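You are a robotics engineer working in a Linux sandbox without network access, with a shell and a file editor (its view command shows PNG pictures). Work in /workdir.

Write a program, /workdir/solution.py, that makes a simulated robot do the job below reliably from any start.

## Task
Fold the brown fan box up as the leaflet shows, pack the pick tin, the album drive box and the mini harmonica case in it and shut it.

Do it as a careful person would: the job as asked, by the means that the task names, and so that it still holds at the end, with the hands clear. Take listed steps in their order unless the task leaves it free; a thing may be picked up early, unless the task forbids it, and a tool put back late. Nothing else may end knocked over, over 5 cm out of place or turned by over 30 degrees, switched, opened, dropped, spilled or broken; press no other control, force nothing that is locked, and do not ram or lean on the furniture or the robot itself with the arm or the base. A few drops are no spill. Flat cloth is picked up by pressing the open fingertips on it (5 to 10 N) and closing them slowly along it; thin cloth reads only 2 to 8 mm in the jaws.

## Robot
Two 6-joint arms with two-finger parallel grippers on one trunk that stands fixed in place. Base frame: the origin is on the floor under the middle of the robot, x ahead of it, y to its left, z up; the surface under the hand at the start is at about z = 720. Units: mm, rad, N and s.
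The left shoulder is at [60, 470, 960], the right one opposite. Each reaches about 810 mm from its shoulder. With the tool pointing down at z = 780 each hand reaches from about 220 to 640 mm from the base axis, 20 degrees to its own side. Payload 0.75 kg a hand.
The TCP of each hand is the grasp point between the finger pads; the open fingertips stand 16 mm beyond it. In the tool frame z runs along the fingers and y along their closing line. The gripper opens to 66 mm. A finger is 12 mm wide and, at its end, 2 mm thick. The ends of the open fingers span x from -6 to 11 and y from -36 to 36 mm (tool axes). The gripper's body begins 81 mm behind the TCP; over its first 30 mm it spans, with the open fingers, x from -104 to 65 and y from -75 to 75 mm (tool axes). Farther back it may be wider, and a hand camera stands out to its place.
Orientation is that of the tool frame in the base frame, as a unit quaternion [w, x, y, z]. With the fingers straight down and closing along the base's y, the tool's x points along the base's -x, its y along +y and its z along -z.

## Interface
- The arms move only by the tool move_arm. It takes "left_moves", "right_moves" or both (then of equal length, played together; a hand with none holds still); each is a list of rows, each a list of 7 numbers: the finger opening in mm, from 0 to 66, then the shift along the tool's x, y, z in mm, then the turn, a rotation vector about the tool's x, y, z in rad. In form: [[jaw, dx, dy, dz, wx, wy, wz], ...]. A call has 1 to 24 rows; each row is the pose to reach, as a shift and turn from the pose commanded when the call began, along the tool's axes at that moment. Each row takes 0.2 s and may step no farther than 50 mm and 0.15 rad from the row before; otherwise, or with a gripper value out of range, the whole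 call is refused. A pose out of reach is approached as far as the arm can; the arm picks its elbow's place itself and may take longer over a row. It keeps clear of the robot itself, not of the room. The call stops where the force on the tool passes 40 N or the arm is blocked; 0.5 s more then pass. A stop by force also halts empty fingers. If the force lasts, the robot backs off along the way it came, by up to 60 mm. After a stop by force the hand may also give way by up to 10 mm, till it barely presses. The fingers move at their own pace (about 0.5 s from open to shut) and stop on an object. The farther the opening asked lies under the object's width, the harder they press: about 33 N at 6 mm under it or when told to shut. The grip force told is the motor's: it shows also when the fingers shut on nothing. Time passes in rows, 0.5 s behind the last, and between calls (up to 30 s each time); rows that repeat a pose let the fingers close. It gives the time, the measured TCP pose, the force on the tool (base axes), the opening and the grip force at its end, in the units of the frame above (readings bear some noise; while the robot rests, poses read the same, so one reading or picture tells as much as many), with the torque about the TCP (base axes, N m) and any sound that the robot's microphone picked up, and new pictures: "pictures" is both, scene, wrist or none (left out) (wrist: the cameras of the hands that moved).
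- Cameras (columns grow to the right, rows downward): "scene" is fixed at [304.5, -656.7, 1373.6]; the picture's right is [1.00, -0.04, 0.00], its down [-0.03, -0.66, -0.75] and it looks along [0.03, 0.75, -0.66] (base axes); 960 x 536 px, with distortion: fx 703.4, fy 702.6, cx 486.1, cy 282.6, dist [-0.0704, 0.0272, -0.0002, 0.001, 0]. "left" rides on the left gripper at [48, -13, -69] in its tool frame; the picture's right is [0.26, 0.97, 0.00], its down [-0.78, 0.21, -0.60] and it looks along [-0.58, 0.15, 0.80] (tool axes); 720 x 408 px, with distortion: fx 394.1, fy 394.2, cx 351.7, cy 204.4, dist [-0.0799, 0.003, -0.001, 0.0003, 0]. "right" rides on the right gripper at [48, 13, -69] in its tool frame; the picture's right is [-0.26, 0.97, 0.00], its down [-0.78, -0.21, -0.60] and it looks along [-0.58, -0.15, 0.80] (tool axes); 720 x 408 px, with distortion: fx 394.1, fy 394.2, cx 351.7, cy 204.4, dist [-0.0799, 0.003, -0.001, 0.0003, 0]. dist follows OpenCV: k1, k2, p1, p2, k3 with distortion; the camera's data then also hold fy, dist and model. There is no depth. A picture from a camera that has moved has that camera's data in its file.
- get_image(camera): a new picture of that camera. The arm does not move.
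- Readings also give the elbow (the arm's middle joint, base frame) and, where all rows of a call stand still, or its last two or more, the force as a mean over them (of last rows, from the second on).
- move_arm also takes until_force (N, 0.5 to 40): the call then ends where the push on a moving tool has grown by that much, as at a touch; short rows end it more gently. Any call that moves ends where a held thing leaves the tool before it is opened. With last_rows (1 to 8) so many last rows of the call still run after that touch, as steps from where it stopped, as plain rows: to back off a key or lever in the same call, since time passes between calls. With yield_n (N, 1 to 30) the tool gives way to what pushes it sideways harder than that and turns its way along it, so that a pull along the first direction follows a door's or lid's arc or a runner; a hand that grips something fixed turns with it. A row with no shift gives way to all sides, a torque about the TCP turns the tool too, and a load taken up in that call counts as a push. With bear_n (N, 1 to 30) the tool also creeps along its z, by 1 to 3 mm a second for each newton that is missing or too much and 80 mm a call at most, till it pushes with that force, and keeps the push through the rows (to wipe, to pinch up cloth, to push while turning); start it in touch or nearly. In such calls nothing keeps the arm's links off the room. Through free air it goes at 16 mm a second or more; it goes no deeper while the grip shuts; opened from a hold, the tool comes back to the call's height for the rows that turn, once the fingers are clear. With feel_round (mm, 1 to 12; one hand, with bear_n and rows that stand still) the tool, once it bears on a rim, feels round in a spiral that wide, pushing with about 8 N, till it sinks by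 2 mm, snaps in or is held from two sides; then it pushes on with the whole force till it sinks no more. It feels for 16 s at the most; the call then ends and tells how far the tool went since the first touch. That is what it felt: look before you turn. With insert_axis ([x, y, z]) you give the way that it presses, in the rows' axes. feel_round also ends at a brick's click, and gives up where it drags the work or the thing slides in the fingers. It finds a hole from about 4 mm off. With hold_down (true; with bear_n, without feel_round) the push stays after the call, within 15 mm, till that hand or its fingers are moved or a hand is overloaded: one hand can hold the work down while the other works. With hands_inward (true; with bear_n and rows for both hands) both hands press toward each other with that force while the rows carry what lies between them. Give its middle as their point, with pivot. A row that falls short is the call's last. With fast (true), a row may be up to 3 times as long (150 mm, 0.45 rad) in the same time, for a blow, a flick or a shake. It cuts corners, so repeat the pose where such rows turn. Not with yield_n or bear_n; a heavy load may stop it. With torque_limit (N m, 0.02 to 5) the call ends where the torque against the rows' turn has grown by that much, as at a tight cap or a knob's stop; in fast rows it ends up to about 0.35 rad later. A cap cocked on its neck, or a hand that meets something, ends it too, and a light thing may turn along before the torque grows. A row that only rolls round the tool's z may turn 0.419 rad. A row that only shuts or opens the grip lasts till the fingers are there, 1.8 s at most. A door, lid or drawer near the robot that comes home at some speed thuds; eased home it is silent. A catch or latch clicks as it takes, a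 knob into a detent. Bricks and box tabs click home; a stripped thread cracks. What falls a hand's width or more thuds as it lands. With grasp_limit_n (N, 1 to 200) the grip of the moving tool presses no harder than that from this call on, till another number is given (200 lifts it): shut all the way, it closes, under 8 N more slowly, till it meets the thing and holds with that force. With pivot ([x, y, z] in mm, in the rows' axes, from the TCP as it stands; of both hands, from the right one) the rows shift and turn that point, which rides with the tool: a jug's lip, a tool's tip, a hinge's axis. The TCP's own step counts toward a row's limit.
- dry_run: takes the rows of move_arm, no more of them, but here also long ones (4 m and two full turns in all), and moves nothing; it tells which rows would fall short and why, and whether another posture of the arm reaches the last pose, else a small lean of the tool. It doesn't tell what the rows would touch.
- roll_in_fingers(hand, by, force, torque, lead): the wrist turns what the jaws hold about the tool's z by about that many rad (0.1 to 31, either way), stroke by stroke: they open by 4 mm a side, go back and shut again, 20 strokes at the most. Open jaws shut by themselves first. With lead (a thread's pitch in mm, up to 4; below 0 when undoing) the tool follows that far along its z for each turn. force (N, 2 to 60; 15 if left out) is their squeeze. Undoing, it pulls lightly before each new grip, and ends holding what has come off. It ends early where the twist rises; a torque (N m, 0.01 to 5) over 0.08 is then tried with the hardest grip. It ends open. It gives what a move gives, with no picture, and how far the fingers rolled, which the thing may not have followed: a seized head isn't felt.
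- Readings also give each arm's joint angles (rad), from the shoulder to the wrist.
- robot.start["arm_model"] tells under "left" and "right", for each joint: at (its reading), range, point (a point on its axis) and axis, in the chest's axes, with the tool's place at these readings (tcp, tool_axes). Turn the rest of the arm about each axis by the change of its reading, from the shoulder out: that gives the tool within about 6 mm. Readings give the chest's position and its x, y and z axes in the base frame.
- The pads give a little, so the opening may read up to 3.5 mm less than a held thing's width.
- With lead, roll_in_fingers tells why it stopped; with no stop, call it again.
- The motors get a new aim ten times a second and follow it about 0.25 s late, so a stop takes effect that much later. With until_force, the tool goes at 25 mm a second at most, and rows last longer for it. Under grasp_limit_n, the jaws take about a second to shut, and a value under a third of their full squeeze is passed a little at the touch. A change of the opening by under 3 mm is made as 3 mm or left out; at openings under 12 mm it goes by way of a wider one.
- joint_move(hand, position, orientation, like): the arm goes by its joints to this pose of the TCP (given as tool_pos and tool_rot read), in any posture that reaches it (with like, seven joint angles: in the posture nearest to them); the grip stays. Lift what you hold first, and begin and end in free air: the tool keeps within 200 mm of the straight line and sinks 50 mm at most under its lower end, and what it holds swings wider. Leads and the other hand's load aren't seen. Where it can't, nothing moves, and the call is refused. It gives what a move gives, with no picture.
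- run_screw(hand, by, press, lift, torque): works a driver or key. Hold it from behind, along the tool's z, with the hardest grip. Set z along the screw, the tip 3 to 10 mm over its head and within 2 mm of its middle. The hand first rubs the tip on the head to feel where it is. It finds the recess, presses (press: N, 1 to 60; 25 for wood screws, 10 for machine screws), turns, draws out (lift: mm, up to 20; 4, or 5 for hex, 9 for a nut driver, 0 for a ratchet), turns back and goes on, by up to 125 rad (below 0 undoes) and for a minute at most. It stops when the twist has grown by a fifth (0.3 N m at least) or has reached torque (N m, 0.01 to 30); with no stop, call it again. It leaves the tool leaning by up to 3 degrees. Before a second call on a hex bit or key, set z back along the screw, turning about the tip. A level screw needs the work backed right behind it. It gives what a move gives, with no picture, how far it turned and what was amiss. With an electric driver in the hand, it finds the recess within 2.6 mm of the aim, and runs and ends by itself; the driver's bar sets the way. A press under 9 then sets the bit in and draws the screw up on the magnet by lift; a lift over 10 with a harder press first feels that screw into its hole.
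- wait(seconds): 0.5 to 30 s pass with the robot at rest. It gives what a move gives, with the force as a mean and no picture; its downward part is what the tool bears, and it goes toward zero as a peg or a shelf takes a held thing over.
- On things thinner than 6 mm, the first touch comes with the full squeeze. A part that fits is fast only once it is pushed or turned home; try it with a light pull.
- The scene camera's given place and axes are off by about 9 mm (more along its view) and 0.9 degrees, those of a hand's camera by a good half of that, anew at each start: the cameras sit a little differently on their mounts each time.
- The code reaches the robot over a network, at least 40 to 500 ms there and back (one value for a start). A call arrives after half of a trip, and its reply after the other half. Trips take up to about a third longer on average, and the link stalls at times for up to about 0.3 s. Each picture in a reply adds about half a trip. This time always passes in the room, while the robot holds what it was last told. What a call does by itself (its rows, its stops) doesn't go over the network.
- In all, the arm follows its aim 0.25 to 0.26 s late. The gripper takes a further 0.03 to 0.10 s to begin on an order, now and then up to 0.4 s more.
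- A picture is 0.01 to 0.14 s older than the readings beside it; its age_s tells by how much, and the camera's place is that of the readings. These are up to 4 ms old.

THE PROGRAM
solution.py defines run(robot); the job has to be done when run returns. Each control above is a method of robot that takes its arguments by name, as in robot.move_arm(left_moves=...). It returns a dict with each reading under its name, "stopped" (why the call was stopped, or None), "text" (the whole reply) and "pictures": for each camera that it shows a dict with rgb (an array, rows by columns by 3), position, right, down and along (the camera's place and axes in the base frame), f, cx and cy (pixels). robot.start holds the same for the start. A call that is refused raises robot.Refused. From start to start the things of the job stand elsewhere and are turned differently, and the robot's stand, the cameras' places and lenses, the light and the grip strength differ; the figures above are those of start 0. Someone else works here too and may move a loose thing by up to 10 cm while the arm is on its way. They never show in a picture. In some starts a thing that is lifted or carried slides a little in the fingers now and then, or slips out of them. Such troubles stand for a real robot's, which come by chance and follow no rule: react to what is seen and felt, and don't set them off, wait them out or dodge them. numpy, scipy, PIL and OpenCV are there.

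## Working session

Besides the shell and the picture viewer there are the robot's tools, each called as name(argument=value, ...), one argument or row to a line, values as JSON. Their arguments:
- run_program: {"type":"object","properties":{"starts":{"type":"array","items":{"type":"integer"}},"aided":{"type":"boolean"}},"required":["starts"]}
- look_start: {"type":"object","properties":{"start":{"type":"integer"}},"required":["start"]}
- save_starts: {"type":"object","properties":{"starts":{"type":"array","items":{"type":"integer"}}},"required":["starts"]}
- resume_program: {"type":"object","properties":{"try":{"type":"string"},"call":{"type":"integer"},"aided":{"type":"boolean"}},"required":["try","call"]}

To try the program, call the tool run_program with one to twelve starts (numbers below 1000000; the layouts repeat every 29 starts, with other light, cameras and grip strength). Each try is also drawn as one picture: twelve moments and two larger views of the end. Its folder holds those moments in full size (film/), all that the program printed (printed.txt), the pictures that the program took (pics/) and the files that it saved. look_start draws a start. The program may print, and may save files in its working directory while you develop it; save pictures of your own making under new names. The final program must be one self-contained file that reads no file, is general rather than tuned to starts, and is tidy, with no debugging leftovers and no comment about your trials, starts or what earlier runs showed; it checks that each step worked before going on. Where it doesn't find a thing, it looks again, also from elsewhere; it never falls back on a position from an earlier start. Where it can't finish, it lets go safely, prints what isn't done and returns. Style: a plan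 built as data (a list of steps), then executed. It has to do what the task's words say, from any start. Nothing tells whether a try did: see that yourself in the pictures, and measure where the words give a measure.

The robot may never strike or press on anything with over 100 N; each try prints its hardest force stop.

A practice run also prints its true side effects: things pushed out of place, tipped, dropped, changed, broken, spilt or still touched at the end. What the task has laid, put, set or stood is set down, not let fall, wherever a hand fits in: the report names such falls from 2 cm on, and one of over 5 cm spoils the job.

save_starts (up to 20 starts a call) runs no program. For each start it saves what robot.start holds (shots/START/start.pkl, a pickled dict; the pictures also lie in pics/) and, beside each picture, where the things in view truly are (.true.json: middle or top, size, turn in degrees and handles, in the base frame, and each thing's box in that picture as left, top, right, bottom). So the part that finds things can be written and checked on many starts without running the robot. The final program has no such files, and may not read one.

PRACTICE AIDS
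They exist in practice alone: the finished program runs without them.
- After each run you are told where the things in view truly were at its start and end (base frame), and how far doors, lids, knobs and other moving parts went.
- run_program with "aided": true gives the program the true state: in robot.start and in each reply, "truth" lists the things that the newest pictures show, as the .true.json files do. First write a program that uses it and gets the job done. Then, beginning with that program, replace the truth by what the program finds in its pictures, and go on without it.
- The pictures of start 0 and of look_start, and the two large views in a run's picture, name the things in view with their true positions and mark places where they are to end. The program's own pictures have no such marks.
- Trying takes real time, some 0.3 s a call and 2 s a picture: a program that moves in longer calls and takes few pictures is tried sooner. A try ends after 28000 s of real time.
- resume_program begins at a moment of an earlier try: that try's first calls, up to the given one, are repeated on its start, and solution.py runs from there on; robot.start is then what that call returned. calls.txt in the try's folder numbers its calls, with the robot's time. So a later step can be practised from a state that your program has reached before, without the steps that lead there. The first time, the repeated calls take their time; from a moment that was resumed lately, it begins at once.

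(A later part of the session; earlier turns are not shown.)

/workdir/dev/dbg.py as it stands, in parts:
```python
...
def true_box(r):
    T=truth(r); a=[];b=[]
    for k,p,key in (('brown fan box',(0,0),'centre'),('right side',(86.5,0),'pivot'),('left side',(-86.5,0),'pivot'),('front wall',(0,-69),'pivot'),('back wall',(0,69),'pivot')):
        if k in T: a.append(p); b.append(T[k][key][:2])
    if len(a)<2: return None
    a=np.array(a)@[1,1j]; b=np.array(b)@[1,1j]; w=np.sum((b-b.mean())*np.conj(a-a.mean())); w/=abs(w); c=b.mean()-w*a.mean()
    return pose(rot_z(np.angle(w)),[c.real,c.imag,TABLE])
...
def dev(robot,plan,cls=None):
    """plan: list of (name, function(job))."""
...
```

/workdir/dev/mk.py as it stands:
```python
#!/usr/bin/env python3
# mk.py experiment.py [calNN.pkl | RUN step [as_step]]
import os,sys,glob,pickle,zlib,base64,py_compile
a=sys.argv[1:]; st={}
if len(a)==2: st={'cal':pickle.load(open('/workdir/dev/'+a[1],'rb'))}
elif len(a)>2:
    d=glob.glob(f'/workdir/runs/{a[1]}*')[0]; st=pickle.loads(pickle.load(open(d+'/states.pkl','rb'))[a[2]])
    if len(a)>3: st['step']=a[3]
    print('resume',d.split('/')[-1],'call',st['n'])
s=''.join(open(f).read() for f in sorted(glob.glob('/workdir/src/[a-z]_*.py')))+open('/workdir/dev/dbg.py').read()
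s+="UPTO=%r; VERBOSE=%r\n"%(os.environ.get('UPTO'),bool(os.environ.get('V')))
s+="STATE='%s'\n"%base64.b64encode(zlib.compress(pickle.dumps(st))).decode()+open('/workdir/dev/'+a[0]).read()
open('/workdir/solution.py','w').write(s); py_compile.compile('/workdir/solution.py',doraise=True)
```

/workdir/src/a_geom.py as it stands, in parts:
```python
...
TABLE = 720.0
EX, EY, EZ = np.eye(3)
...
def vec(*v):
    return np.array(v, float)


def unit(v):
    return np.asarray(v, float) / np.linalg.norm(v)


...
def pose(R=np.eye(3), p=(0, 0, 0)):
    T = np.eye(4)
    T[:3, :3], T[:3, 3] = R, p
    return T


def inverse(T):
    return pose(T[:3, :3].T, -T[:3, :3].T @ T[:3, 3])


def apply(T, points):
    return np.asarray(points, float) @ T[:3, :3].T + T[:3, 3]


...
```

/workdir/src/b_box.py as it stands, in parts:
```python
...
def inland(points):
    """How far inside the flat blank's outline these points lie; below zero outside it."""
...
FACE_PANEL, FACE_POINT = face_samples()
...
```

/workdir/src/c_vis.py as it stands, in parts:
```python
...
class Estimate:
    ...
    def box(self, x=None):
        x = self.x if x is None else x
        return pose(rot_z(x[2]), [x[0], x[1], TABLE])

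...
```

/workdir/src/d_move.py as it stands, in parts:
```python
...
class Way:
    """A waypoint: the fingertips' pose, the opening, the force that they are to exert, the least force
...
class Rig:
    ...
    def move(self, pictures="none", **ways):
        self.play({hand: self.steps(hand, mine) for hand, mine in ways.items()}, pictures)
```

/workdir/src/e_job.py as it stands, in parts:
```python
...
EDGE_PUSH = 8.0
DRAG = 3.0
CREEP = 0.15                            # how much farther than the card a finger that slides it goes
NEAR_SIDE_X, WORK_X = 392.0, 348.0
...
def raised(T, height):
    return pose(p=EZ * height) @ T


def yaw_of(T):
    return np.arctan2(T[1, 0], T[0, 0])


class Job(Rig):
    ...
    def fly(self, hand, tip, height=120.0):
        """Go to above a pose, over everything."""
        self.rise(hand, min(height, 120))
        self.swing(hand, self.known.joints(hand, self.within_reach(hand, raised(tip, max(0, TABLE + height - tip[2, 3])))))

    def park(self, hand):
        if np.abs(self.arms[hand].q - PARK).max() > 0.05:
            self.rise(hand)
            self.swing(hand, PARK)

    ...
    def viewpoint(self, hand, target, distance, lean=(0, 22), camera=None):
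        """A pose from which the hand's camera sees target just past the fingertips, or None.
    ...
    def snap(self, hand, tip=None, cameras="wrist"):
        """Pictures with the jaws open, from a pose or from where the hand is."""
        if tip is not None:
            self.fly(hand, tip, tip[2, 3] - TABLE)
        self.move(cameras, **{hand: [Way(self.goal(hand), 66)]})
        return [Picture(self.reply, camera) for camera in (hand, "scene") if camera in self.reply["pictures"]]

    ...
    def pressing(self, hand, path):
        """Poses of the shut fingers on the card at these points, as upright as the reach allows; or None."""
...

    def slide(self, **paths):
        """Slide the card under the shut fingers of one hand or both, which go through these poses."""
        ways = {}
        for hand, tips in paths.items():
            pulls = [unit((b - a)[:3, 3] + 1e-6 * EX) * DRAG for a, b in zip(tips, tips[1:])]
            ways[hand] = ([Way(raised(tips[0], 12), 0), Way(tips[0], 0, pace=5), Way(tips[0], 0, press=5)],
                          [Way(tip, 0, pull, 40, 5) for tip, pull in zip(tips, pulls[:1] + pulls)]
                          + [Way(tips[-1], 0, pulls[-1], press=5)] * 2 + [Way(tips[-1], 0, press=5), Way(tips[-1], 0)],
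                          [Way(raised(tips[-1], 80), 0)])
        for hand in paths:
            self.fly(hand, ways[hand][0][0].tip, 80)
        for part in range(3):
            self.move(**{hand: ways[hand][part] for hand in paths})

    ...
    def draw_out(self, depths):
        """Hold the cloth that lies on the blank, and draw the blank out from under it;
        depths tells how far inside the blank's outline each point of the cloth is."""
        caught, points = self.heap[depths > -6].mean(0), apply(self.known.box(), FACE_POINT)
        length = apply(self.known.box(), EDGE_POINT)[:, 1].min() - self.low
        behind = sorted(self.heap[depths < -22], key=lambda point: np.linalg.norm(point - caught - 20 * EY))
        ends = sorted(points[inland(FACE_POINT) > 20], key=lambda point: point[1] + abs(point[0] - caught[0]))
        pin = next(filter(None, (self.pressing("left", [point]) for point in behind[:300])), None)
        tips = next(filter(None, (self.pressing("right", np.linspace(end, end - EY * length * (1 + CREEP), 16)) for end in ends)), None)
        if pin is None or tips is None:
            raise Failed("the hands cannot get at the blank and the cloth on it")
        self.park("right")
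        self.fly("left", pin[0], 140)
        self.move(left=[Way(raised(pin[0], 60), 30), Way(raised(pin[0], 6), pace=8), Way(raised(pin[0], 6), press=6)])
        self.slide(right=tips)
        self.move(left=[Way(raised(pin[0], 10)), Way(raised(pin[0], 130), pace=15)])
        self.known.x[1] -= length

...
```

```bash
cd /workdir; ls runs/073_start16 runs/073_start16/pics runs/073_start16/film | head -80; cat runs/073_start16/full.txt | cut -c1-170 | head -70
```

```text
runs/073_start16:
calls.txt
film
film.png
full.txt
kept.pkl
log.pkl
pics
printed.txt
solution.py
states.pkl

runs/073_start16/film:
00_0s.png
01_14s.png
02_33s.png
03_45s.png
04_64s.png
05_79s.png
06_98s.png
07_114s.png
08_138s.png
09_148s.png
10_178s.png
11_202s.png

runs/073_start16/pics:
000_left.json
000_left.png
000_right.json
000_right.png
000_scene.json
000_scene.png
003_scene.json
003_scene.png
005_right.json
005_right.png
007_right.json
007_right.png
011_left.json
011_left.png
014_left.json
014_left.png
017_left.json
017_left.png
019_left.json
019_left.png
022_left.json
022_left.png
025_left.json
025_left.png
028_left.json
028_left.png
031_left.json
031_left.png
033_left.json
033_left.png
049_scene.json
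049_scene.png
051_right.json
051_right.png
054_right.json
054_right.png
058_left.json
058_left.png
060_left.json
060_left.png
075_scene.json
075_scene.png
077_right.json
077_right.png
080_right.json
080_right.png
083_left.json
083_left.png
086_left.json
086_left.png
100_scene.json
100_scene.png
102_right.json
== survey @ 0
   see s306/3/2   off[ 6.  -7.7] -0.2
   see r120/0/1   off[ 2.6 -7.6] -0.3
   see r165/0/1   off[ -1.  -11.9] -0.4
   see l126/1/2   off[ 2.  -6.6] -0.4
   see l153/35/2   off[ 0.6 -3.6] -0.2
   see l53/8/1   off[-0.2 -3.2] -0.1
   see l75/0/2   off[-0.3 -4.3] -0.1
   see l107/10/6   off[-0.6 -0.5] -0.0
   see l196/2/4   off[ 0.2 -0.1] -0.2
   see l183/0/2   off[-0.4 -2. ] -0.1
   see l76/2/2   off[-0.2 -1.8] -0.1
== free @ 27
28 l [ -8  32 120] e[1 1 0] F[ 0  0 -4] w66 |  
30 l [108 257   7] e[-4  4 -2] F[-3  3  9] w30 |  tou->[366 412 749] y0 
32 r [-106  -48    6] e[-1  0  2] F[-1 -2 17] w0 |  
33 r [-203 -203    7] e[4 4 3] F[ 4  1 -5] w0 |  
34 r [-208 -205   83] e[-1  2  0] F[-1 -1 -6] w0 |  
35 l [112 252 134] e[ 1 -1  1] F[ 0 -1 -5] w30 |  
37 r [-119  -69  122] e[-1  0  2] F[-1  0 -6] w0 |  box[ 84 136] -0 
41 r [ 15  -2 343] e[ 0  0 -2] F[2 0 2] w66 |  box[ 84 136] -0 
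43 r [ 89 -74 345] e[ 0 -3 -1] F[-2 -1  0] w66 |  box[ 83 136] -0 
46 l [157 238 344] e[ 1  0 -2] F[-2  4 -2] w66 |  box[ 84 136] -0 
48 l [233 153 346] e[0 0 0] F[-6  8 -5] w66 |  box[ 83 136] -0 
   see s302/4/0   off[-0.3 -1.8] -0.2
   see r124/0/0   off[-0.5 -1.9] -0.2
   see r166/0/1   off[-0.6 -2.2] -0.2
   see l142/1/2   off[-0.5 -1.7] -0.2
   see l162/29/2   off[-0.2 -1.4] -0.2
50 l [104 258   7] e[-3  2 -2] F[0 2 5] w30 |  
52 r [-105  -48    6] e[0 0 3] F[-4 -3 18] w0 |  
53 r [-193 -196    6] e[7 2 3] F[ 5  1 -5] w0 |  
54 r [-199 -197   85] e[1 2 2] F[-1  1 -6] w0 |  
55 l [108 255 137] e[ 0 -1  4] F[ 1 -1 -6] w30 |  
57 r [-116  -66  121] e[1 1 1] F[ 0 -1 -6] w0 |  box[ 81 130] -1 
61 r [ 16  -5 344] e[ 1  1 -2] F[2 0 2] w66 |  box[ 81 130] -1 
63 r [ 90 -77 345] e[ 0 -2 -1] F[-12   0  -4] w66 |  box[ 81 130] -1 
66 l [157 233 345] e[ 1 -2 -2] F[-4  5 -4] w66 |  box[ 81 131] -2 
68 l [233 150 346] e[1 0 0] F[-6  8 -4] w66 |  box[ 81 130] -2 
   see s312/2/0   off[-0.3 -1.5] -0.1
   see r126/0/0   off[-0.4 -1.5] -0.1
   see r168/0/0   off[-0.6 -1.6] -0.1
   see l159/1/1   off[-0.5 -1.3] -0.1
   see l166/28/1   off[-0.3 -1.2] -0.1
70 l [102 257   6] e[-3  3 -3] F[-1  3  7] w30 |  
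72 r [ -68 -104    6] e[-2  1  3] F[-10  -4  18] w0 |  
73 r [-149 -255    6] e[6 0 3] F[ 6  1 -5] w0 |  
74 r [-155 -255   85] e[1 1 1] F[-1  0 -4] w0 |  
75 l [105 253 135] e[ 0 -1  2] F[ 1 -1 -6] w30 |  
77 r [ -78 -123  119] e[ 0  1 -1] F[-1  0 -5] w0 |  box[ 74 126] 0 
81 r [ 16  -7 345] e[ 0  0 -1] F[2 1 2] w66 |  box[ 74 126] 0 
83 r [ 93 -75 346] e[ 0 -2  0] F[-13   0  -6] w66 |  box[ 74 126] -0 
86 l [151 237 345] e[ 2 -1 -2] F[-1  1  0] w66 |  box[ 74 126] 1 
88 l [229 157 345] e[ 1  0 -1] F[-7  8 -6] w66 |  box[ 74 126] 0 
   see s310/1/0   off[-0.6 -1.4] -0.0
   see r132/1/1   off[-0.7 -1.5] -0.1
   see r170/0/0   off[-0.7 -1.3] -0.0
   see l154/1/0   off[-0.6 -1.2] -0.0
   see l160/31/0   off[-0.8 -1. ] -0.0
90 l [100 260   6] e[-3  3 -4] F[0 1 5] w30 |  
92 r [ -67 -106    7] e[ 0 -1  3] F[-7 -3 15] w0 |  
93 r [-149 -250    6] e[6 1 3] F[ 5  0 -5] w0 |  
94 r [-156 -252   84] e[-2 -1  0] F[-1  0 -5] w0 |  
95 l [103 257 134] e[0 0 1] F[ 0 -1 -4] w30 |  
97 r [ -77 -125  120] e[ 1 -1  0] F[-1  0 -6] w0 |  box[ 76 127] 0 
101 r [ 19  -5 345] e[ 1  0 -1] F[2 1 2] w66 |  box[ 76 127] 0 
103 r [ 96 -75 346] e[ 1 -3 -1] F[-8  0 -4] w66 |  box[ 76 127] 0 
106 l [154 238 344] e[ 1 -2 -2] F[-1  2  0] w66 |  box[ 76 127] 0 
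108 l [233 157 346] e[1 0 0] F[-7  8 -4] w66 |  box[ 76 127] 0 
   see s313/1/0   off[-0.1 -1.1] -0.2
```

```bash
cd /workdir; cat dev/mont.py; rm -f /tmp/m.png; python - <<'E'
import cv2,numpy as np
ims=[]
for s in (13,16,17,26):
    import glob
    f=glob.glob(f'shots/{s}/pics/*scene.png')[0]
    im=cv2.imread(f); ims.append(im[40:330,330:720] if 0 else im)
cv2.imwrite('/tmp/m.png',np.vstack([np.hstack(ims[:2]),np.hstack(ims[2:])]))
E
```

```text
import sys,cv2,numpy as np,glob
def mont(files,out,cols=2,w=720):
    ims=[]
    for f in files:
        im=cv2.imread(f); im=cv2.resize(im,(w,int(w*408/720)),interpolation=cv2.INTER_AREA if im.shape[1]>w else cv2.INTER_CUBIC)
        cv2.putText(im,f.split('/')[-1][:-4],(5,18),0,0.55,(0,255,255),2); ims.append(im)
    while len(ims)%cols: ims.append(ims[0]*0)
    cv2.imwrite(out,np.vstack([np.hstack(ims[i:i+cols]) for i in range(0,len(ims),cols)]))
if __name__=='__main__':
    mont(sys.argv[3:],'/tmp/m.png',int(sys.argv[1]),int(sys.argv[2]))
```

View /tmp/m.png

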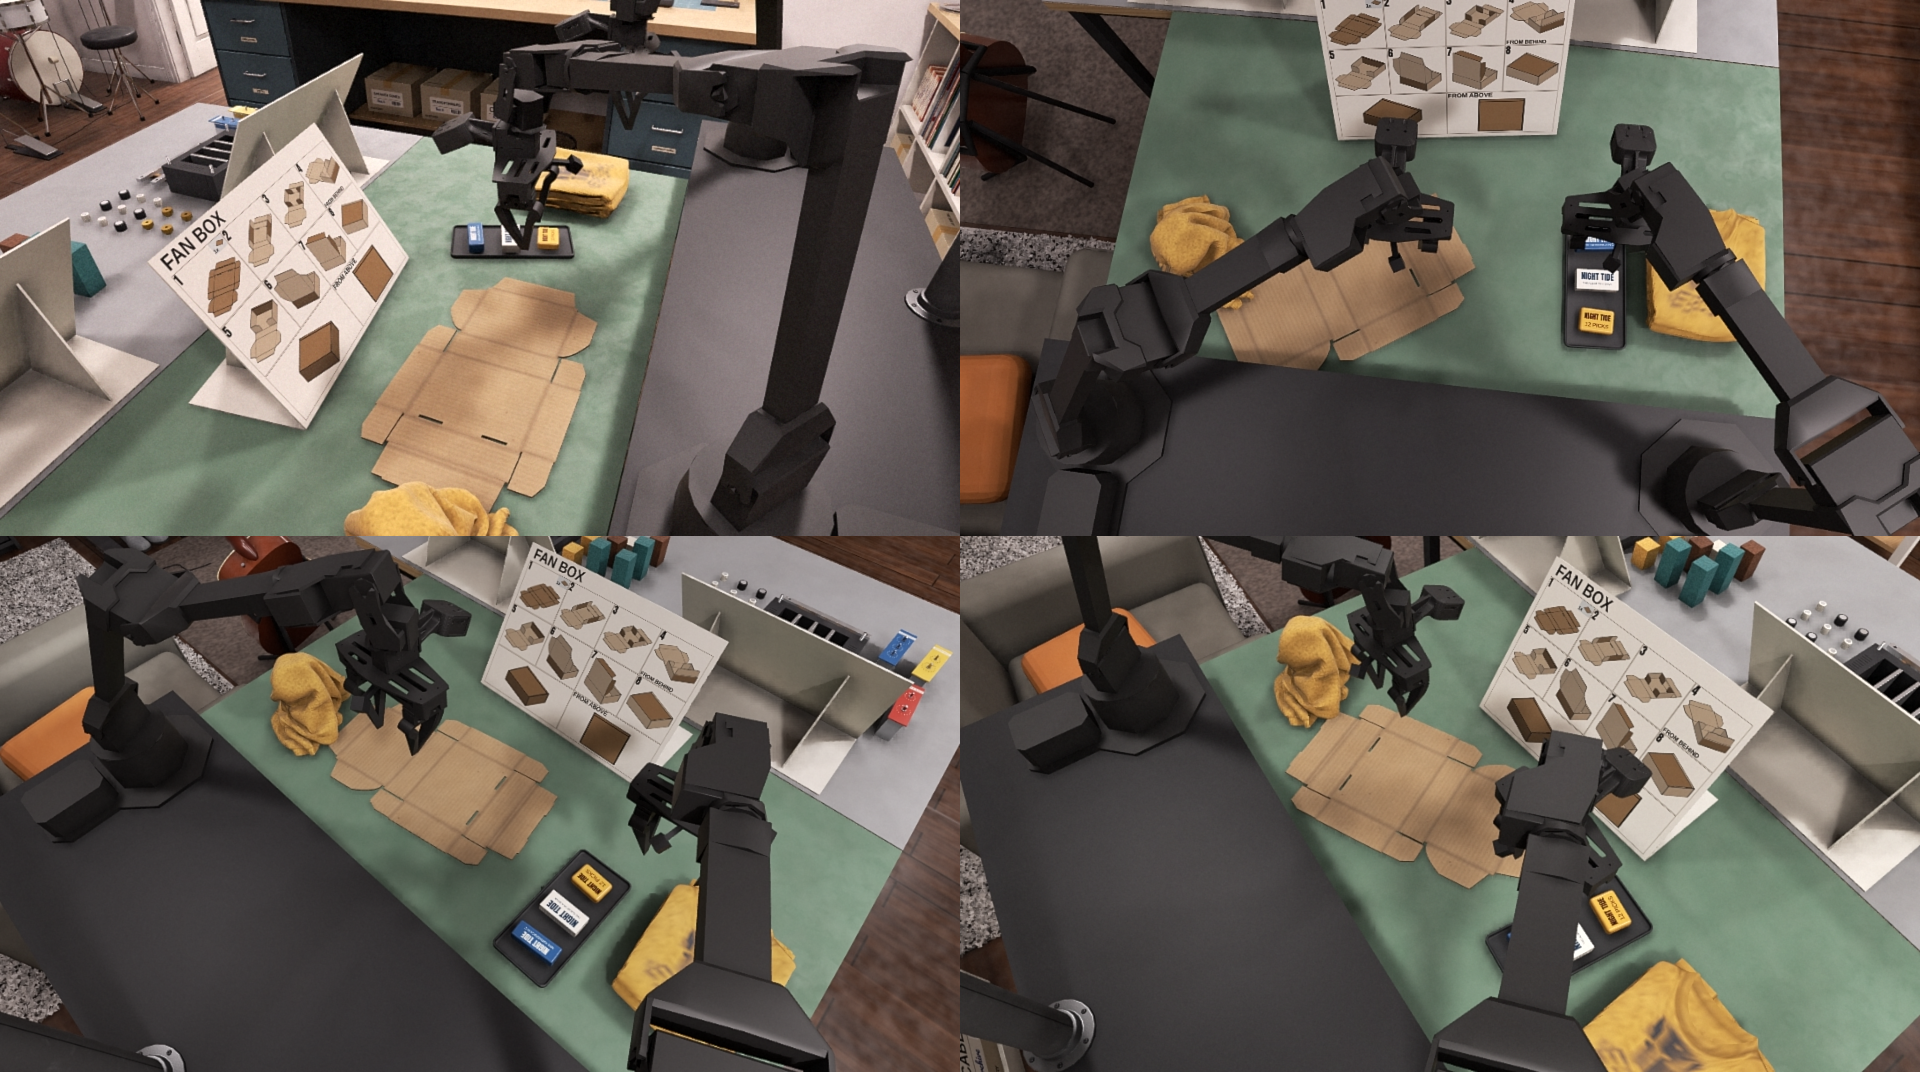

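```bash
cd /workdir; ls runs/073_start13/pics/*left.png | head -20; rm -f /tmp/m.png; python dev/mont.py 2 720 runs/073_start16/pics/011_left.png runs/073_start16/pics/017_left.png runs/073_start16/pics/019_left.png runs/073_start16/pics/086_left.png runs/073_start13/pics/011_left.png runs/073_start13/pics/014_left.png
```

```text
runs/073_start13/pics/000_left.png
runs/073_start13/pics/012_left.png
runs/073_start13/pics/014_left.png
runs/073_start13/pics/017_left.png
runs/073_start13/pics/019_left.png
runs/073_start13/pics/022_left.png
runs/073_start13/pics/026_left.png
runs/073_start13/pics/028_left.png
runs/073_start13/pics/031_left.png
runs/073_start13/pics/033_left.png
runs/073_start13/pics/059_left.png
runs/073_start13/pics/061_left.png
runs/073_start13/pics/084_left.png
runs/073_start13/pics/087_left.png
runs/073_start13/pics/109_left.png
runs/073_start13/pics/111_left.png
runs/073_start13/pics/133_left.png
runs/073_start13/pics/135_left.png[ WARN:0@0.036] global loadsave.cpp:275 findDecoder imread_('runs/073_start13/pics/011_left.png'): can't open/read file: check file path/integrity
Traceback (most recent call last):
  File "/workdir/dev/mont.py", line 10, in <module>
    mont(sys.argv[3:],'/tmp/m.png',int(sys.argv[1]),int(sys.argv[2]))
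    ~~~~^^^^^^^^^^^^^^^^^^^^^^^^^^^^^^^^^^^^^^^^^^^^^^^^^^^^^^^^^^^^^
  File "/workdir/dev/mont.py", line 5, in mont
    im=cv2.imread(f); im=cv2.resize(im,(w,int(w*408/720)),interpolation=cv2.INTER_AREA if im.shape[1]>w else cv2.INTER_CUBIC)
                                                                                          ^^^^^^^^
AttributeError: 'NoneType' object has no attribute 'shape'
```

View /tmp/m.png

```text
The path /tmp/m.png does not exist. Please provide a valid path.
```

```bash
cd /workdir; python dev/mont.py 2 720 runs/073_start16/pics/011_left.png runs/073_start16/pics/017_left.png runs/073_start16/pics/019_left.png runs/073_start16/pics/086_left.png runs/073_start13/pics/012_left.png runs/073_start13/pics/017_left.png
```

```text
(no output)
```

View /tmp/m.png

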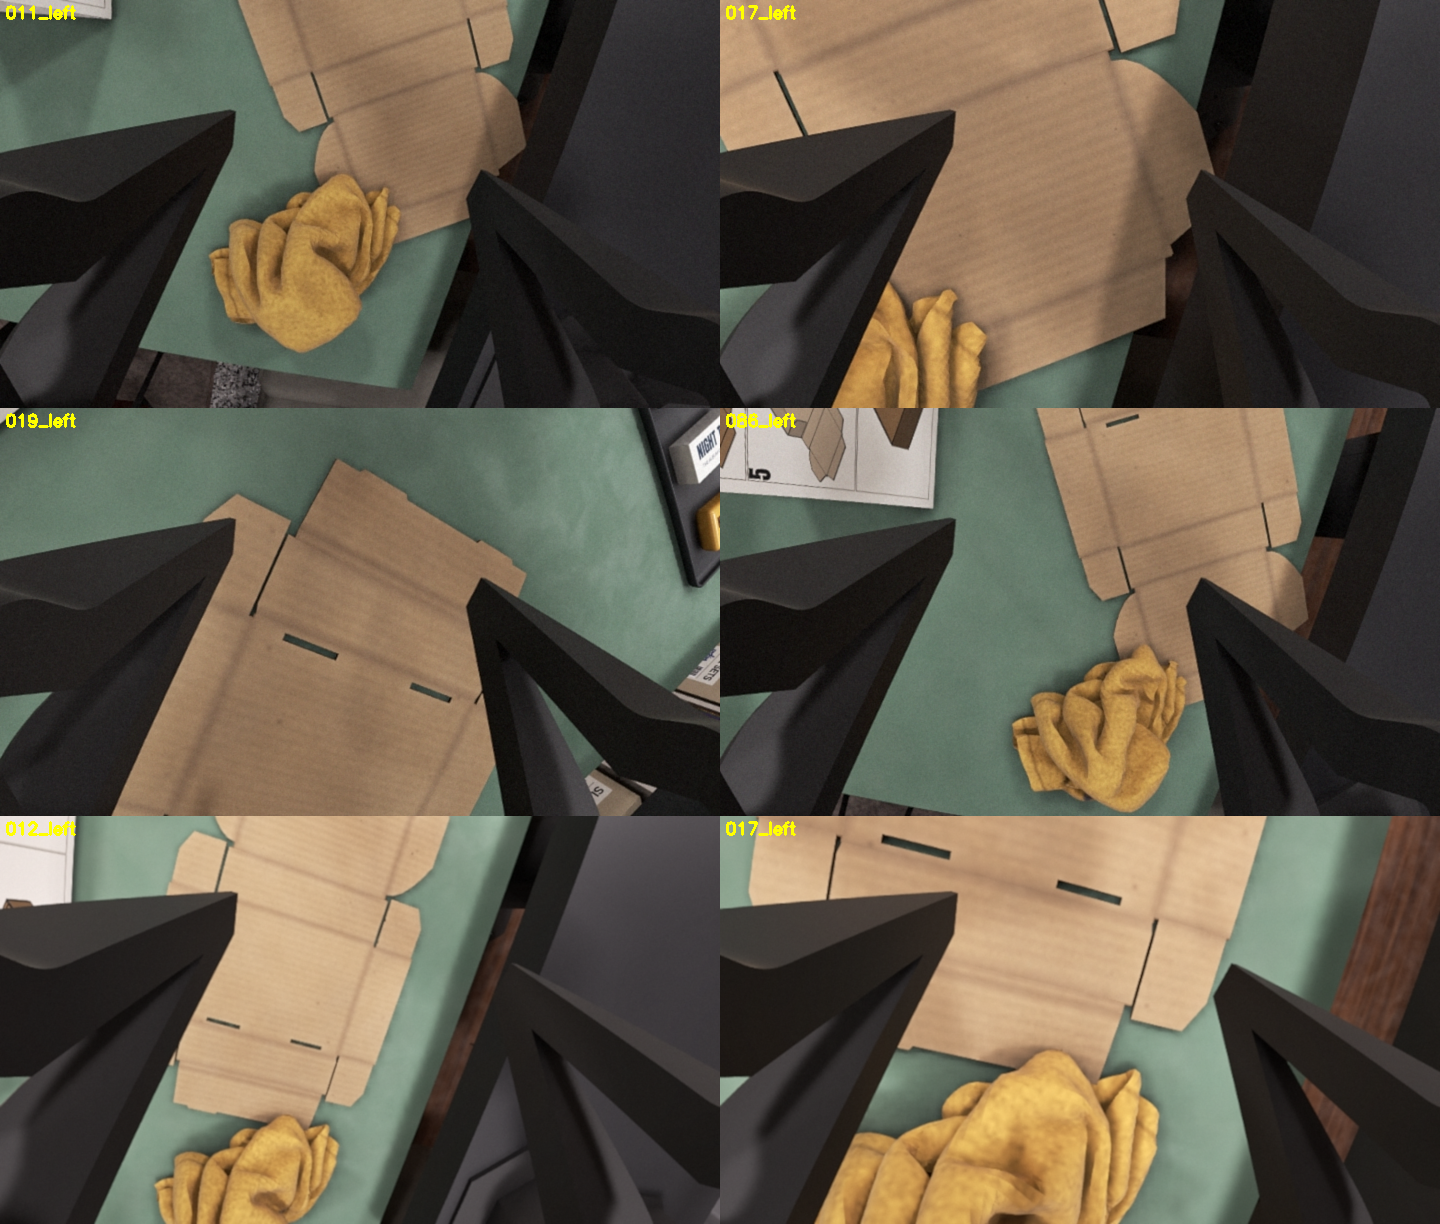

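```bash
cd /workdir; python - <<'E'
import re
s=open('src/e_job.py').read()
s=s.replace('''    def slide(self, **paths):
        """Slide the card under the shut fingers of one hand or both, which go through these poses."""
        ways = {}
        for hand, tips in paths.items():
            pulls = [unit((b - a)[:3, 3] + 1e-6 * EX) * DRAG for a, b in zip(tips, tips[1:])]
            ways[hand] = ([Way(raised(tips[0], 12), 0), Way(tips[0], 0, pace=5), Way(tips[0], 0, press=5)],
                          [Way(tip, 0, pull, 40, 5) for tip, pull in zip(tips, pulls[:1] + pulls)]
                          + [Way(tips[-1], 0, pulls[-1], press=5)] * 2 + [Way(tips[-1], 0, press=5), Way(tips[-1], 0)],
''','''    def slide(self, press=5.0, **paths):
        """Slide the card under the shut fingers of one hand or both, which go through these poses."""
        ways = {}
        for hand, tips in paths.items():
            pulls = [unit((b - a)[:3, 3] + 1e-6 * EX) * DRAG * press for a, b in zip(tips, tips[1:])]
            ways[hand] = ([Way(raised(tips[0], 12), 0), Way(tips[0], 0, pace=5), Way(tips[0], 0, press=press)],
                          [Way(tip, 0, pull, 40, press) for tip, pull in zip(tips, pulls[:1] + pulls)]
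                          + [Way(tips[-1], 0, pulls[-1], press=press)] * 2 + [Way(tips[-1], 0, press=press), Way(tips[-1], 0)],
''')
s=s.replace("DRAG = 3.0\n","DRAG = 0.6                              # friction of card that is slid, for each newton on it\n")
s=s.replace('''        ends = sorted(points[inland(FACE_POINT) > 20], key=lambda point: point[1] + abs(point[0] - caught[0]))
''','''        ends = sorted(points[inland(FACE_POINT) > 45], key=lambda point: np.linalg.norm(point - caught + 270 * EY))
        u = np.linspace(0, 1, 61)
        wiggle = np.c_[22 * np.sin(12 * np.pi * u), -length * u, 0 * u]
''')
s=s.replace('''(self.pressing("right", np.linspace(end, end - EY * length * (1 + CREEP), 16)) for end in ends)''','''(self.pressing("right", end + wiggle) for end in ends)''')
s=s.replace("self.slide(right=tips)","self.slide(11, right=tips)")
open('src/e_job.py','w').write(s)
E
cat > dev/r5.py <<'E'
def ft(g):
    g.robot.quiet=False
    depths = inland(apply(inverse(g.known.box()), g.heap))
    print(g.known.x[:3],g.low,(depths>-6).sum(),depths.max())
    g.draw_out(depths)
    g.reply=g.robot.get_image(camera='scene'); print(true_box(g.reply)[:2,3],yaw_of(true_box(g.reply)))
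    g.snap('left',g.viewpoint('left',vec(340,280,TABLE),350))
def run(robot): dev(robot,[('survey',Job.survey),('free',ft)])
E
V=1 python dev/mk.py r5.py 073_start16 free
```

```text
resume 073_start16 call 27
```

resume_program(
  try="073_start16",
  call=27,
  aided=true,
)

```text
start 16: the program ran to its end; ended at 78 s after 14 calls; force stops 0; side effects: none; picture: runs/074_start16/film.png
truly, at the start (base frame, mm): brown fan box middle [373.0, 98.0, 722.0], turned 33.0 degrees; pick tin middle [320.0, -311.0, 732.0], turned -91.0 degrees; brown fan box inside top [372.0, 100.0, 723.0], turned 33.0 degrees; album drive box middle [394.0, -307.0, 733.0], turned -87.0 degrees; mini harmonica case middle [464.0, -304.0, 734.0], turned -83.0 degrees; merchandise tray middle [392.0, -307.0, 725.0], turned -87.0 degrees; brown fan box front wall middle [423.0, 20.0, 722.0], turned to -0.0 degrees (shut 90.0, open 0.0); brown fan box left side middle [280.0, 38.0, 722.0], turned to 0.0 degrees (shut 90.0, open 0.0); brown fan box left front ear middle [332.0, -41.0, 722.0], turned to 0.0 degrees (shut 90.0, open 0.0); brown fan box wall top middle [438.0, -3.0, 722.0], turned to 0.0 degrees (shut 90.0, open 0.0); brown fan box inner wall middle [453.0, -26.0, 722.0], turned to 0.0 degrees (shut 90.0, open 0.0); brown fan box back wall middle [322.0, 177.0, 722.0], turned to 0.5 degrees (shut 90.0, open 0.0); brown fan box left back ear middle [230.0, 116.0, 722.0], turned to -0.0 degrees (shut 90.0, open 0.0); folded tour t-shirt middle [431.0, -491.0, 772.0], turned -90.0 degrees; brown fan box right side middle [466.0, 158.0, 722.0], turned to -0.0 degrees (shut 90.0, open 0.0); brown fan box right front ear middle [517.0, 79.0, 722.0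], turned to -0.0 degrees (shut 90.0, open 0.0)
truly, at the end (base frame, mm): brown fan box middle [359.0, 64.0, 721.0], turned 30.0 degrees; pick tin middle [320.0, -311.0, 732.0], turned -91.0 degrees; brown fan box inside top [358.0, 65.0, 723.0], turned 30.0 degrees; album drive box middle [394.0, -307.0, 733.0], turned -87.0 degrees; mini harmonica case middle [464.0, -304.0, 734.0], turned -83.0 degrees; brown fan box left front ear middle [310.0, -73.0, 722.0], turned to 0.1 degrees (shut 90.0, open 0.0); brown fan box wall top middle [419.0, -41.0, 722.0], turned to -0.0 degrees (shut 90.0, open 0.0); brown fan box inner wall middle [432.0, -64.0, 722.0], turned to -0.0 degrees (shut 90.0, open 0.0); brown fan box front wall middle [405.0, -17.0, 722.0], turned to 0.1 degrees (shut 90.0, open 0.0); brown fan box left side middle [263.0, 9.0, 722.0], turned to 0.1 degrees (shut 90.0, open 0.0); merchandise tray middle [392.0, -307.0, 725.0], turned -87.0 degrees; brown fan box left back ear middle [217.0, 90.0, 722.0], turned to 0.6 degrees (shut 90.0, open 0.0); brown fan box right front ear middle [502.0, 36.0, 722.0], turned to 0.3 degrees (shut 90.0, open 0.0); brown fan box back wall middle [313.0, 145.0, 722.0], turned to 0.4 degrees (shut 90.0, open 0.0); brown fan box right side middle [455.0, 119.0, 722.0], turned to 0.1 degrees (shut 90.0, open 0.0); brown fan box left lid wing middle [181.0, 175.0, 723.0], turned to -0.0 degrees (shut 90.0, open 0.0)
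truly, parts that move: brown fan box front wall turns from 90 (shut) to 0 (open) degrees: -0 at the start, -0 to 0.3 on the way, 0.1 at the end; brown fan box left side turns from 90 (shut) to 0 (open) degrees: 0 at the start, 0 to 0.6 on the way, 0.1 at the end; brown fan box left front ear turns from 90 (shut) to 0 (open) degrees: 0 at the start, 0 to 0.5 on the way, 0.1 at the end; brown fan box wall top turns from 90 (shut) to 0 (open) degrees: 0 at the start, 0 to 0 on the way, -0 at the end; brown fan box inner wall turns from 90 (shut) to 0 (open) degrees: 0 at the start, 0 to 0 on the way, -0 at the end; brown fan box back wall turns from 90 (shut) to 0 (open) degrees: 0.5 at the start, -0.1 to 0.6 on the way, 0.4 at the end; brown fan box left back ear turns from 90 (shut) to 0 (open) degrees: -0 at the start, -0 to 0.6 on the way, 0.6 at the end; brown fan box right side turns from 90 (shut) to 0 (open) degrees: -0 at the start, -0 to 0.1 on the way, 0.1 at the end
== free @ 27
[373.4  96.4   0.6] -252.0 287 33.75659
28 l [ -8  31 119] e[ 1  0 -1] F[ 0 -1 -4] w66 |  
30 l [108 257   7] e[-3  4 -2] F[-3  3  9] w30 |  tou->[366 412 749] y0 
32 r [-47  11   7] e[0 2 4] F[ 4  3 16] w0 |  
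33 r [-96 -18   6] e[ 41 111   3] F[ 9 13 18] w0 |  box[-28  -4] -4 
34 r [-110  -82    7] e[26 47  4] F[ 0  8 14] w0 |  box[-28 -29] -3 
35 r [-136 -130    6] e[ 1 -1  3] F[-9  6 19] w0 |  tou->[366 409 749] y0 box[-37 -35] -3 
36 r [-134 -127    8] e[2 2 5] F[-3 -1 -3] w0 |  box[-30 -21] -4 
37 r [-136 -128   82] e[ 0  1 -1] F[-1  0 -5] w0 |  box[-30 -21] -4 
38 l [115 252 137] e[ 4 -1  4] F[ 0 -1 -4] w30 |  box[-30 -19] -3 
[359.   63.9] 0.5186183749987289
41 l [173 262 345] e[ 0 -1 -1] F[-3  4 -3] w66 |  box[ 60 119] -3 
== end @ 41
```

```bash
cd /workdir; rm -f /tmp/m.png; ls runs/074_start16/film runs/074_start16/pics | tr '\n' ' '; python dev/mont.py 2 720 runs/074_start16/film/{08,09,10}* runs/074_start16/pics/041_left.png
```

```text
runs/074_start16/film: 00_0s.png 01_6s.png 02_17s.png 03_22s.png 04_28s.png 05_39s.png 06_45s.png 07_59s.png 08_65s.png 09_70s.png 10_75s.png 11_78s.png  runs/074_start16/pics: 035_left.json 035_left.png 053_scene.json 053_scene.png 055_left.json 055_left.png [ WARN:0@0.032] global loadsave.cpp:275 findDecoder imread_('runs/074_start16/pics/041_left.png'): can't open/read file: check file path/integrity
Traceback (most recent call last):
  File "/workdir/dev/mont.py", line 10, in <module>
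    mont(sys.argv[3:],'/tmp/m.png',int(sys.argv[1]),int(sys.argv[2]))
    ~~~~^^^^^^^^^^^^^^^^^^^^^^^^^^^^^^^^^^^^^^^^^^^^^^^^^^^^^^^^^^^^^
  File "/workdir/dev/mont.py", line 5, in mont
    im=cv2.imread(f); im=cv2.resize(im,(w,int(w*408/720)),interpolation=cv2.INTER_AREA if im.shape[1]>w else cv2.INTER_CUBIC)
                                                                                          ^^^^^^^^
AttributeError: 'NoneType' object has no attribute 'shape'
```

View /tmp/m.png

```text
The path /tmp/m.png does not exist. Please provide a valid path.
```

```bash
cd /workdir; python dev/mont.py 2 720 runs/074_start16/film/{08,09,10}* runs/074_start16/pics/055_left.png
```

```text
(no output)
```

View /tmp/m.png

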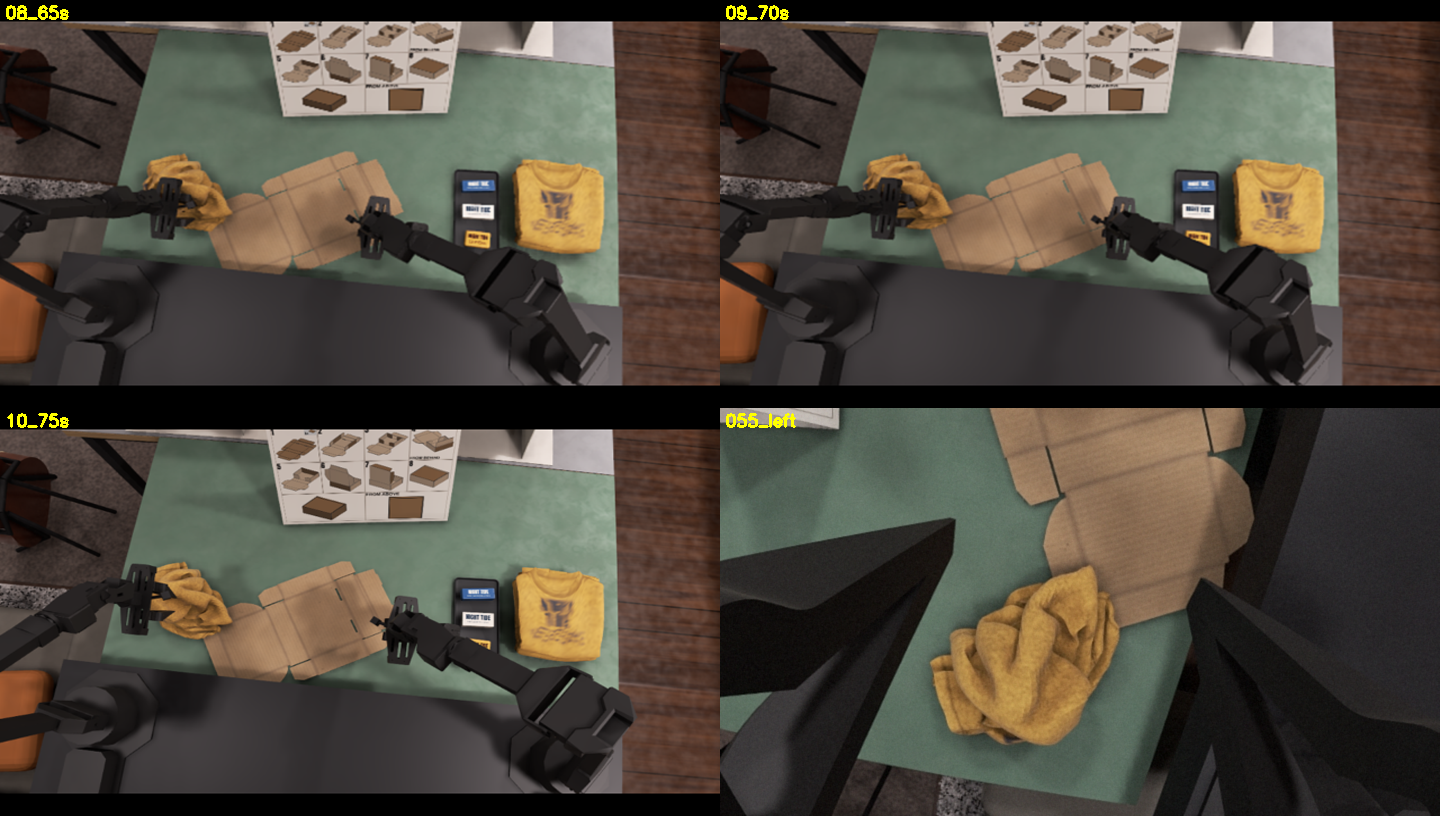

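```bash
cd /workdir; cat > dev/r5.py <<'E'
def ft(g):
    self=g
    g.robot.quiet=False
    depths = inland(apply(inverse(g.known.box()), g.heap))
    print(g.known.x[:3],g.low,(depths>-6).sum(),depths.max())
    caught, points = self.heap[depths > -6].mean(0), apply(self.known.box(), FACE_POINT)
    ends = sorted(points[inland(FACE_POINT) > 30], key=lambda point: np.linalg.norm(point - caught + 250 * EY))
    hold = next(filter(None, (self.pressing("right", [end]) for end in ends)))[0]
    away = unit((caught - hold[:3,3])*(1,1,0))
    pin = self.pressing("left", [caught + away*5])[0]
    print(caught,hold[:3,3],away)
    self.park("left"); self.fly("right", hold)
    self.move(right=[Way(raised(hold,12),0),Way(hold,pace=5),Way(hold,press=10),Way(hold,press=18)])
    self.fly("left", pin, 140)
    self.move(left=[Way(raised(pin, 60), 66), Way(raised(pin, 3), pace=8), Way(raised(pin, 3), press=4)])
    self.move(left=[Way(raised(pin, 3), 0, press=4, pace=3)]*1+[Way(raised(pin, 3), 0, press=4)]*4+[Way(raised(pin,10),0,pace=4)])
    for k in range(1,9):
        F=min(2.5*k,14)
        self.move('scene' if k in (4,8) else 'none',left=[Way(pose(p=away*9*k)@raised(pin,10+k),0,away*F,pace=4)]*2,right=[Way(hold,0,-away*F*0.6,press=18)]*2)
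    self.move(left=[Way(pose(p=away*9*k)@raised(pin,10+k),0)]*2,right=[Way(hold,0,press=18)]*2)
    self.move(left=[Way(pose(p=away*9*k)@raised(pin,10+k),50)]*3+[Way(pose(p=away*9*k)@raised(pin,140),50)],right=[Way(hold,0),Way(raised(hold,100))])
    g.reply=g.robot.get_image(camera='scene'); print(true_box(g.reply)[:2,3],yaw_of(true_box(g.reply)))
    g.snap('left',g.viewpoint('left',vec(340,280,TABLE),350))
def run(robot): dev(robot,[('survey',Job.survey),('free',ft)])
E
V=1 python dev/mk.py r5.py 073_start16 free
```

```text
resume 073_start16 call 27
```

resume_program(
  try="073_start16",
  call=27,
  aided=true,
)

```text
start 16: the program ran to its end; ended at 80 s after 20 calls; force stops 0; side effects: none; picture: runs/075_start16/film.png
truly, at the start (base frame, mm): brown fan box middle [373.0, 98.0, 722.0], turned 33.0 degrees; pick tin middle [320.0, -311.0, 732.0], turned -91.0 degrees; brown fan box inside top [372.0, 100.0, 723.0], turned 33.0 degrees; album drive box middle [394.0, -307.0, 733.0], turned -87.0 degrees; mini harmonica case middle [464.0, -304.0, 734.0], turned -83.0 degrees; merchandise tray middle [392.0, -307.0, 725.0], turned -87.0 degrees; brown fan box front wall middle [423.0, 20.0, 722.0], turned to -0.0 degrees (shut 90.0, open 0.0); brown fan box left side middle [280.0, 38.0, 722.0], turned to 0.0 degrees (shut 90.0, open 0.0); brown fan box left front ear middle [332.0, -41.0, 722.0], turned to 0.0 degrees (shut 90.0, open 0.0); brown fan box wall top middle [438.0, -3.0, 722.0], turned to 0.0 degrees (shut 90.0, open 0.0); brown fan box inner wall middle [453.0, -26.0, 722.0], turned to 0.0 degrees (shut 90.0, open 0.0); brown fan box back wall middle [322.0, 177.0, 722.0], turned to 0.5 degrees (shut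 90.0, open 0.0); brown fan box left back ear middle [230.0, 116.0, 722.0], turned to -0.0 degrees (shut 90.0, open 0.0); folded tour t-shirt middle [431.0, -491.0, 772.0], turned -90.0 degrees; brown fan box right side middle [466.0, 158.0, 722.0], turned to -0.0 degrees (shut 90.0, open 0.0); brown fan box right front ear middle [517.0, 79.0, 722.0], turned to -0.0 degrees (shut 90.0, open 0.0)
truly, at the end (base frame, mm): brown fan box middle [377.0, 126.0, 722.0], turned 30.0 degrees; pick tin middle [320.0, -311.0, 732.0], turned -91.0 degrees; brown fan box inside top [376.0, 128.0, 724.0], turned 30.0 degrees; album drive box middle [394.0, -307.0, 733.0], turned -87.0 degrees; mini harmonica case middle [464.0, -304.0, 734.0], turned -83.0 degrees; brown fan box left side middle [281.0, 71.0, 722.0], turned to 0.4 degrees (shut 90.0, open 0.0); brown fan box front wall middle [424.0, 45.0, 722.0], turned to 0.8 degrees (shut 90.0, open 0.0); brown fan box wall top middle [437.0, 22.0, 723.0], turned to 0.3 degrees (shut 90.0, open 0.0); brown fan box left back ear middle [235.0, 151.0, 722.0], turned to 0.1 degrees (shut 90.0, open 0.0); brown fan box inner wall middle [451.0, -2.0, 723.0], turned to 0.1 degrees (shut 90.0, open 0.0); brown fan box back wall middle [330.0, 207.0, 723.0], turned to 2.0 degrees (shut 90.0, open 0.0); brown fan box right side middle [473.0, 182.0, 723.0], turned to 0.2 degrees (shut 90.0, open 0.0); brown fan box right front ear middle [520.0, 99.0, 724.0], turned to 1.0 degrees (shut 90.0, open 0.0); brown fan box left lid wing middle [198.0, 235.0, 727.0], turned to -0.0 degrees (shut 90.0, open 0.0); brown fan box lid middle [286.0, 283.0, 728.0], turned to 1.6 degrees (shut 90.0, open 0.0); brown fan box right back ear middle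 [426.0, 262.0, 723.0], turned to 0.6 degrees (shut 90.0, open 0.0)
truly, parts that move: brown fan box front wall turns from 90 (shut) to 0 (open) degrees: -0 at the start, -0 to 1 on the way, 0.8 at the end; brown fan box left side turns from 90 (shut) to 0 (open) degrees: 0 at the start, 0 to 0.5 on the way, 0.4 at the end; brown fan box left front ear turns from 90 (shut) to 0 (open) degrees: 0 at the start, 0 to 0 on the way, 0 at the end; brown fan box wall top turns from 90 (shut) to 0 (open) degrees: 0 at the start, 0 to 0.4 on the way, 0.3 at the end; brown fan box inner wall turns from 90 (shut) to 0 (open) degrees: 0 at the start, 0 to 0.1 on the way, 0.1 at the end; brown fan box back wall turns from 90 (shut) to 0 (open) degrees: 0.5 at the start, 0.5 to 5.3 on the way, 2 at the end; brown fan box left back ear turns from 90 (shut) to 0 (open) degrees: -0 at the start, -0 to 0.2 on the way, 0.1 at the end; brown fan box right side turns from 90 (shut) to 0 (open) degrees: -0 at the start, -0 to 0.2 on the way, 0.2 at the end
== free @ 27
[373.4  96.4   0.6] -252.0 287 33.75659
[329.  339.2 720. ] [328.6  78.2 723.2] [ 0.  1. -0.]
28 l [ -8  32 119] e[ 1  1 -1] F[ 0 -1 -4] w66 |  
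31 r [-47  10   6] e[0 1 3] F[12  7 21] w0 |  
33 l [ 94 233   8] e[-3  1  2] F[-5 11 31] w66 | w+=2 flap=3 lid=-3 back=2 tou->[369 410 753] y0 
34 l [ 95 230  13] e[-2 -2  0] F[-1 -2 -4] w7 | w+=-2 flap=1 lid=1 
35 l [101 239  14] e[-1 -1  0] F[-2 -6 -4] w7 r [-48  10   7] e[0 1 4] F[12  8 21] w0 |  tou->[368 414 754] y0 
36 l [104 244  16] e[-3 -3  1] F[ -4 -12  -7] w7 r [-49  10   6] e[-2  1  3] F[ 8  7 20] w0 |  tou->[369 418 754] y0 
37 l [110 251  17] e[-2 -4  1] F[ -9 -17  -7] w7 r [-49   7   7] e[-2 -2  3] F[ 0  4 22] w0 | back=4 tou->[369 422 755] y0 
38 l [119 259  18] e[ 2 -4  0] F[ -9 -20  -7] w7 r [-51   8   6] e[-3 -1  3] F[ 3  6 23] w0 | flap=-1 tou->[370 427 754] y0 box[3 1] -2 
39 l [124 264  19] e[ 2 -6  1] F[-11 -24  -7] w7 r [-50   8   7] e[-3 -1  4] F[14 15 22] w0 |  tou->[372 432 754] y0 box[5 4] -2 
40 l [134 278  19] e[8 0 0] F[ -9 -23  -7] w7 r [-51   7   6] e[-4 -2  3] F[ 8 11 23] w0 |  tou->[374 444 753] y0 box[11 13] -3 
41 l [134 282  21] e[ 3 -3  1] F[ -9 -25  -8] w7 r [-51   7   6] e[-4 -2  3] F[ 7 13 24] w0 | back=5 box[12 15] -3 
42 l [139 290  22] e[ 3 -3  0] F[ -9 -26  -9] w7 r [-51   6   6] e[-4 -3  3] F[ 7 12 24] w0 |  tou->[374 452 753] y0 box[15 18] -3 
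43 l [134 292  24] e[-2 -1  2] F[ 3 -6 -5] w7 r [-50   7   6] e[-3 -2  3] F[-4 -3 28] w0 |  box[18 24] -3 
44 l [136 294 146] e[0 1 3] F[ 0 -1 -5] w50 r [-48  10 103] e[0 1 0] F[ 1  0 -4] w0 | back=2 w+=-0 box[19 23] -3 
[377. 126.] 0.5235077344116891
47 l [ 85 125 344] e[ 2  0 -2] F[-3  5 -4] w66 |  box[19 23] -3 
== end @ 47
w+=-0 flap=-1 lid=1 back=2
```

```bash
cd /workdir; rm -f /tmp/m.png; ls runs/075_start16/film runs/075_start16/pics | tr '\n' ' '; python dev/mont.py 2 720 runs/075_start16/film/{09,10}* $(ls runs/075_start16/pics/*scene.png | tail -1) $(ls runs/075_start16/pics/*left.png | tail -1)
```

```text
runs/075_start16/film: 00_42s.png 01_49s.png 02_49s.png 03_57s.png 04_64s.png 05_64s.png 06_66s.png 07_66s.png 08_72s.png 09_77s.png 10_77s.png 11_80s.png  runs/075_start16/pics: 036_left.json 036_left.png 050_scene.json 050_scene.png 054_scene.json 054_scene.png 057_scene.json 057_scene.png 059_left.json 059_left.png 
```

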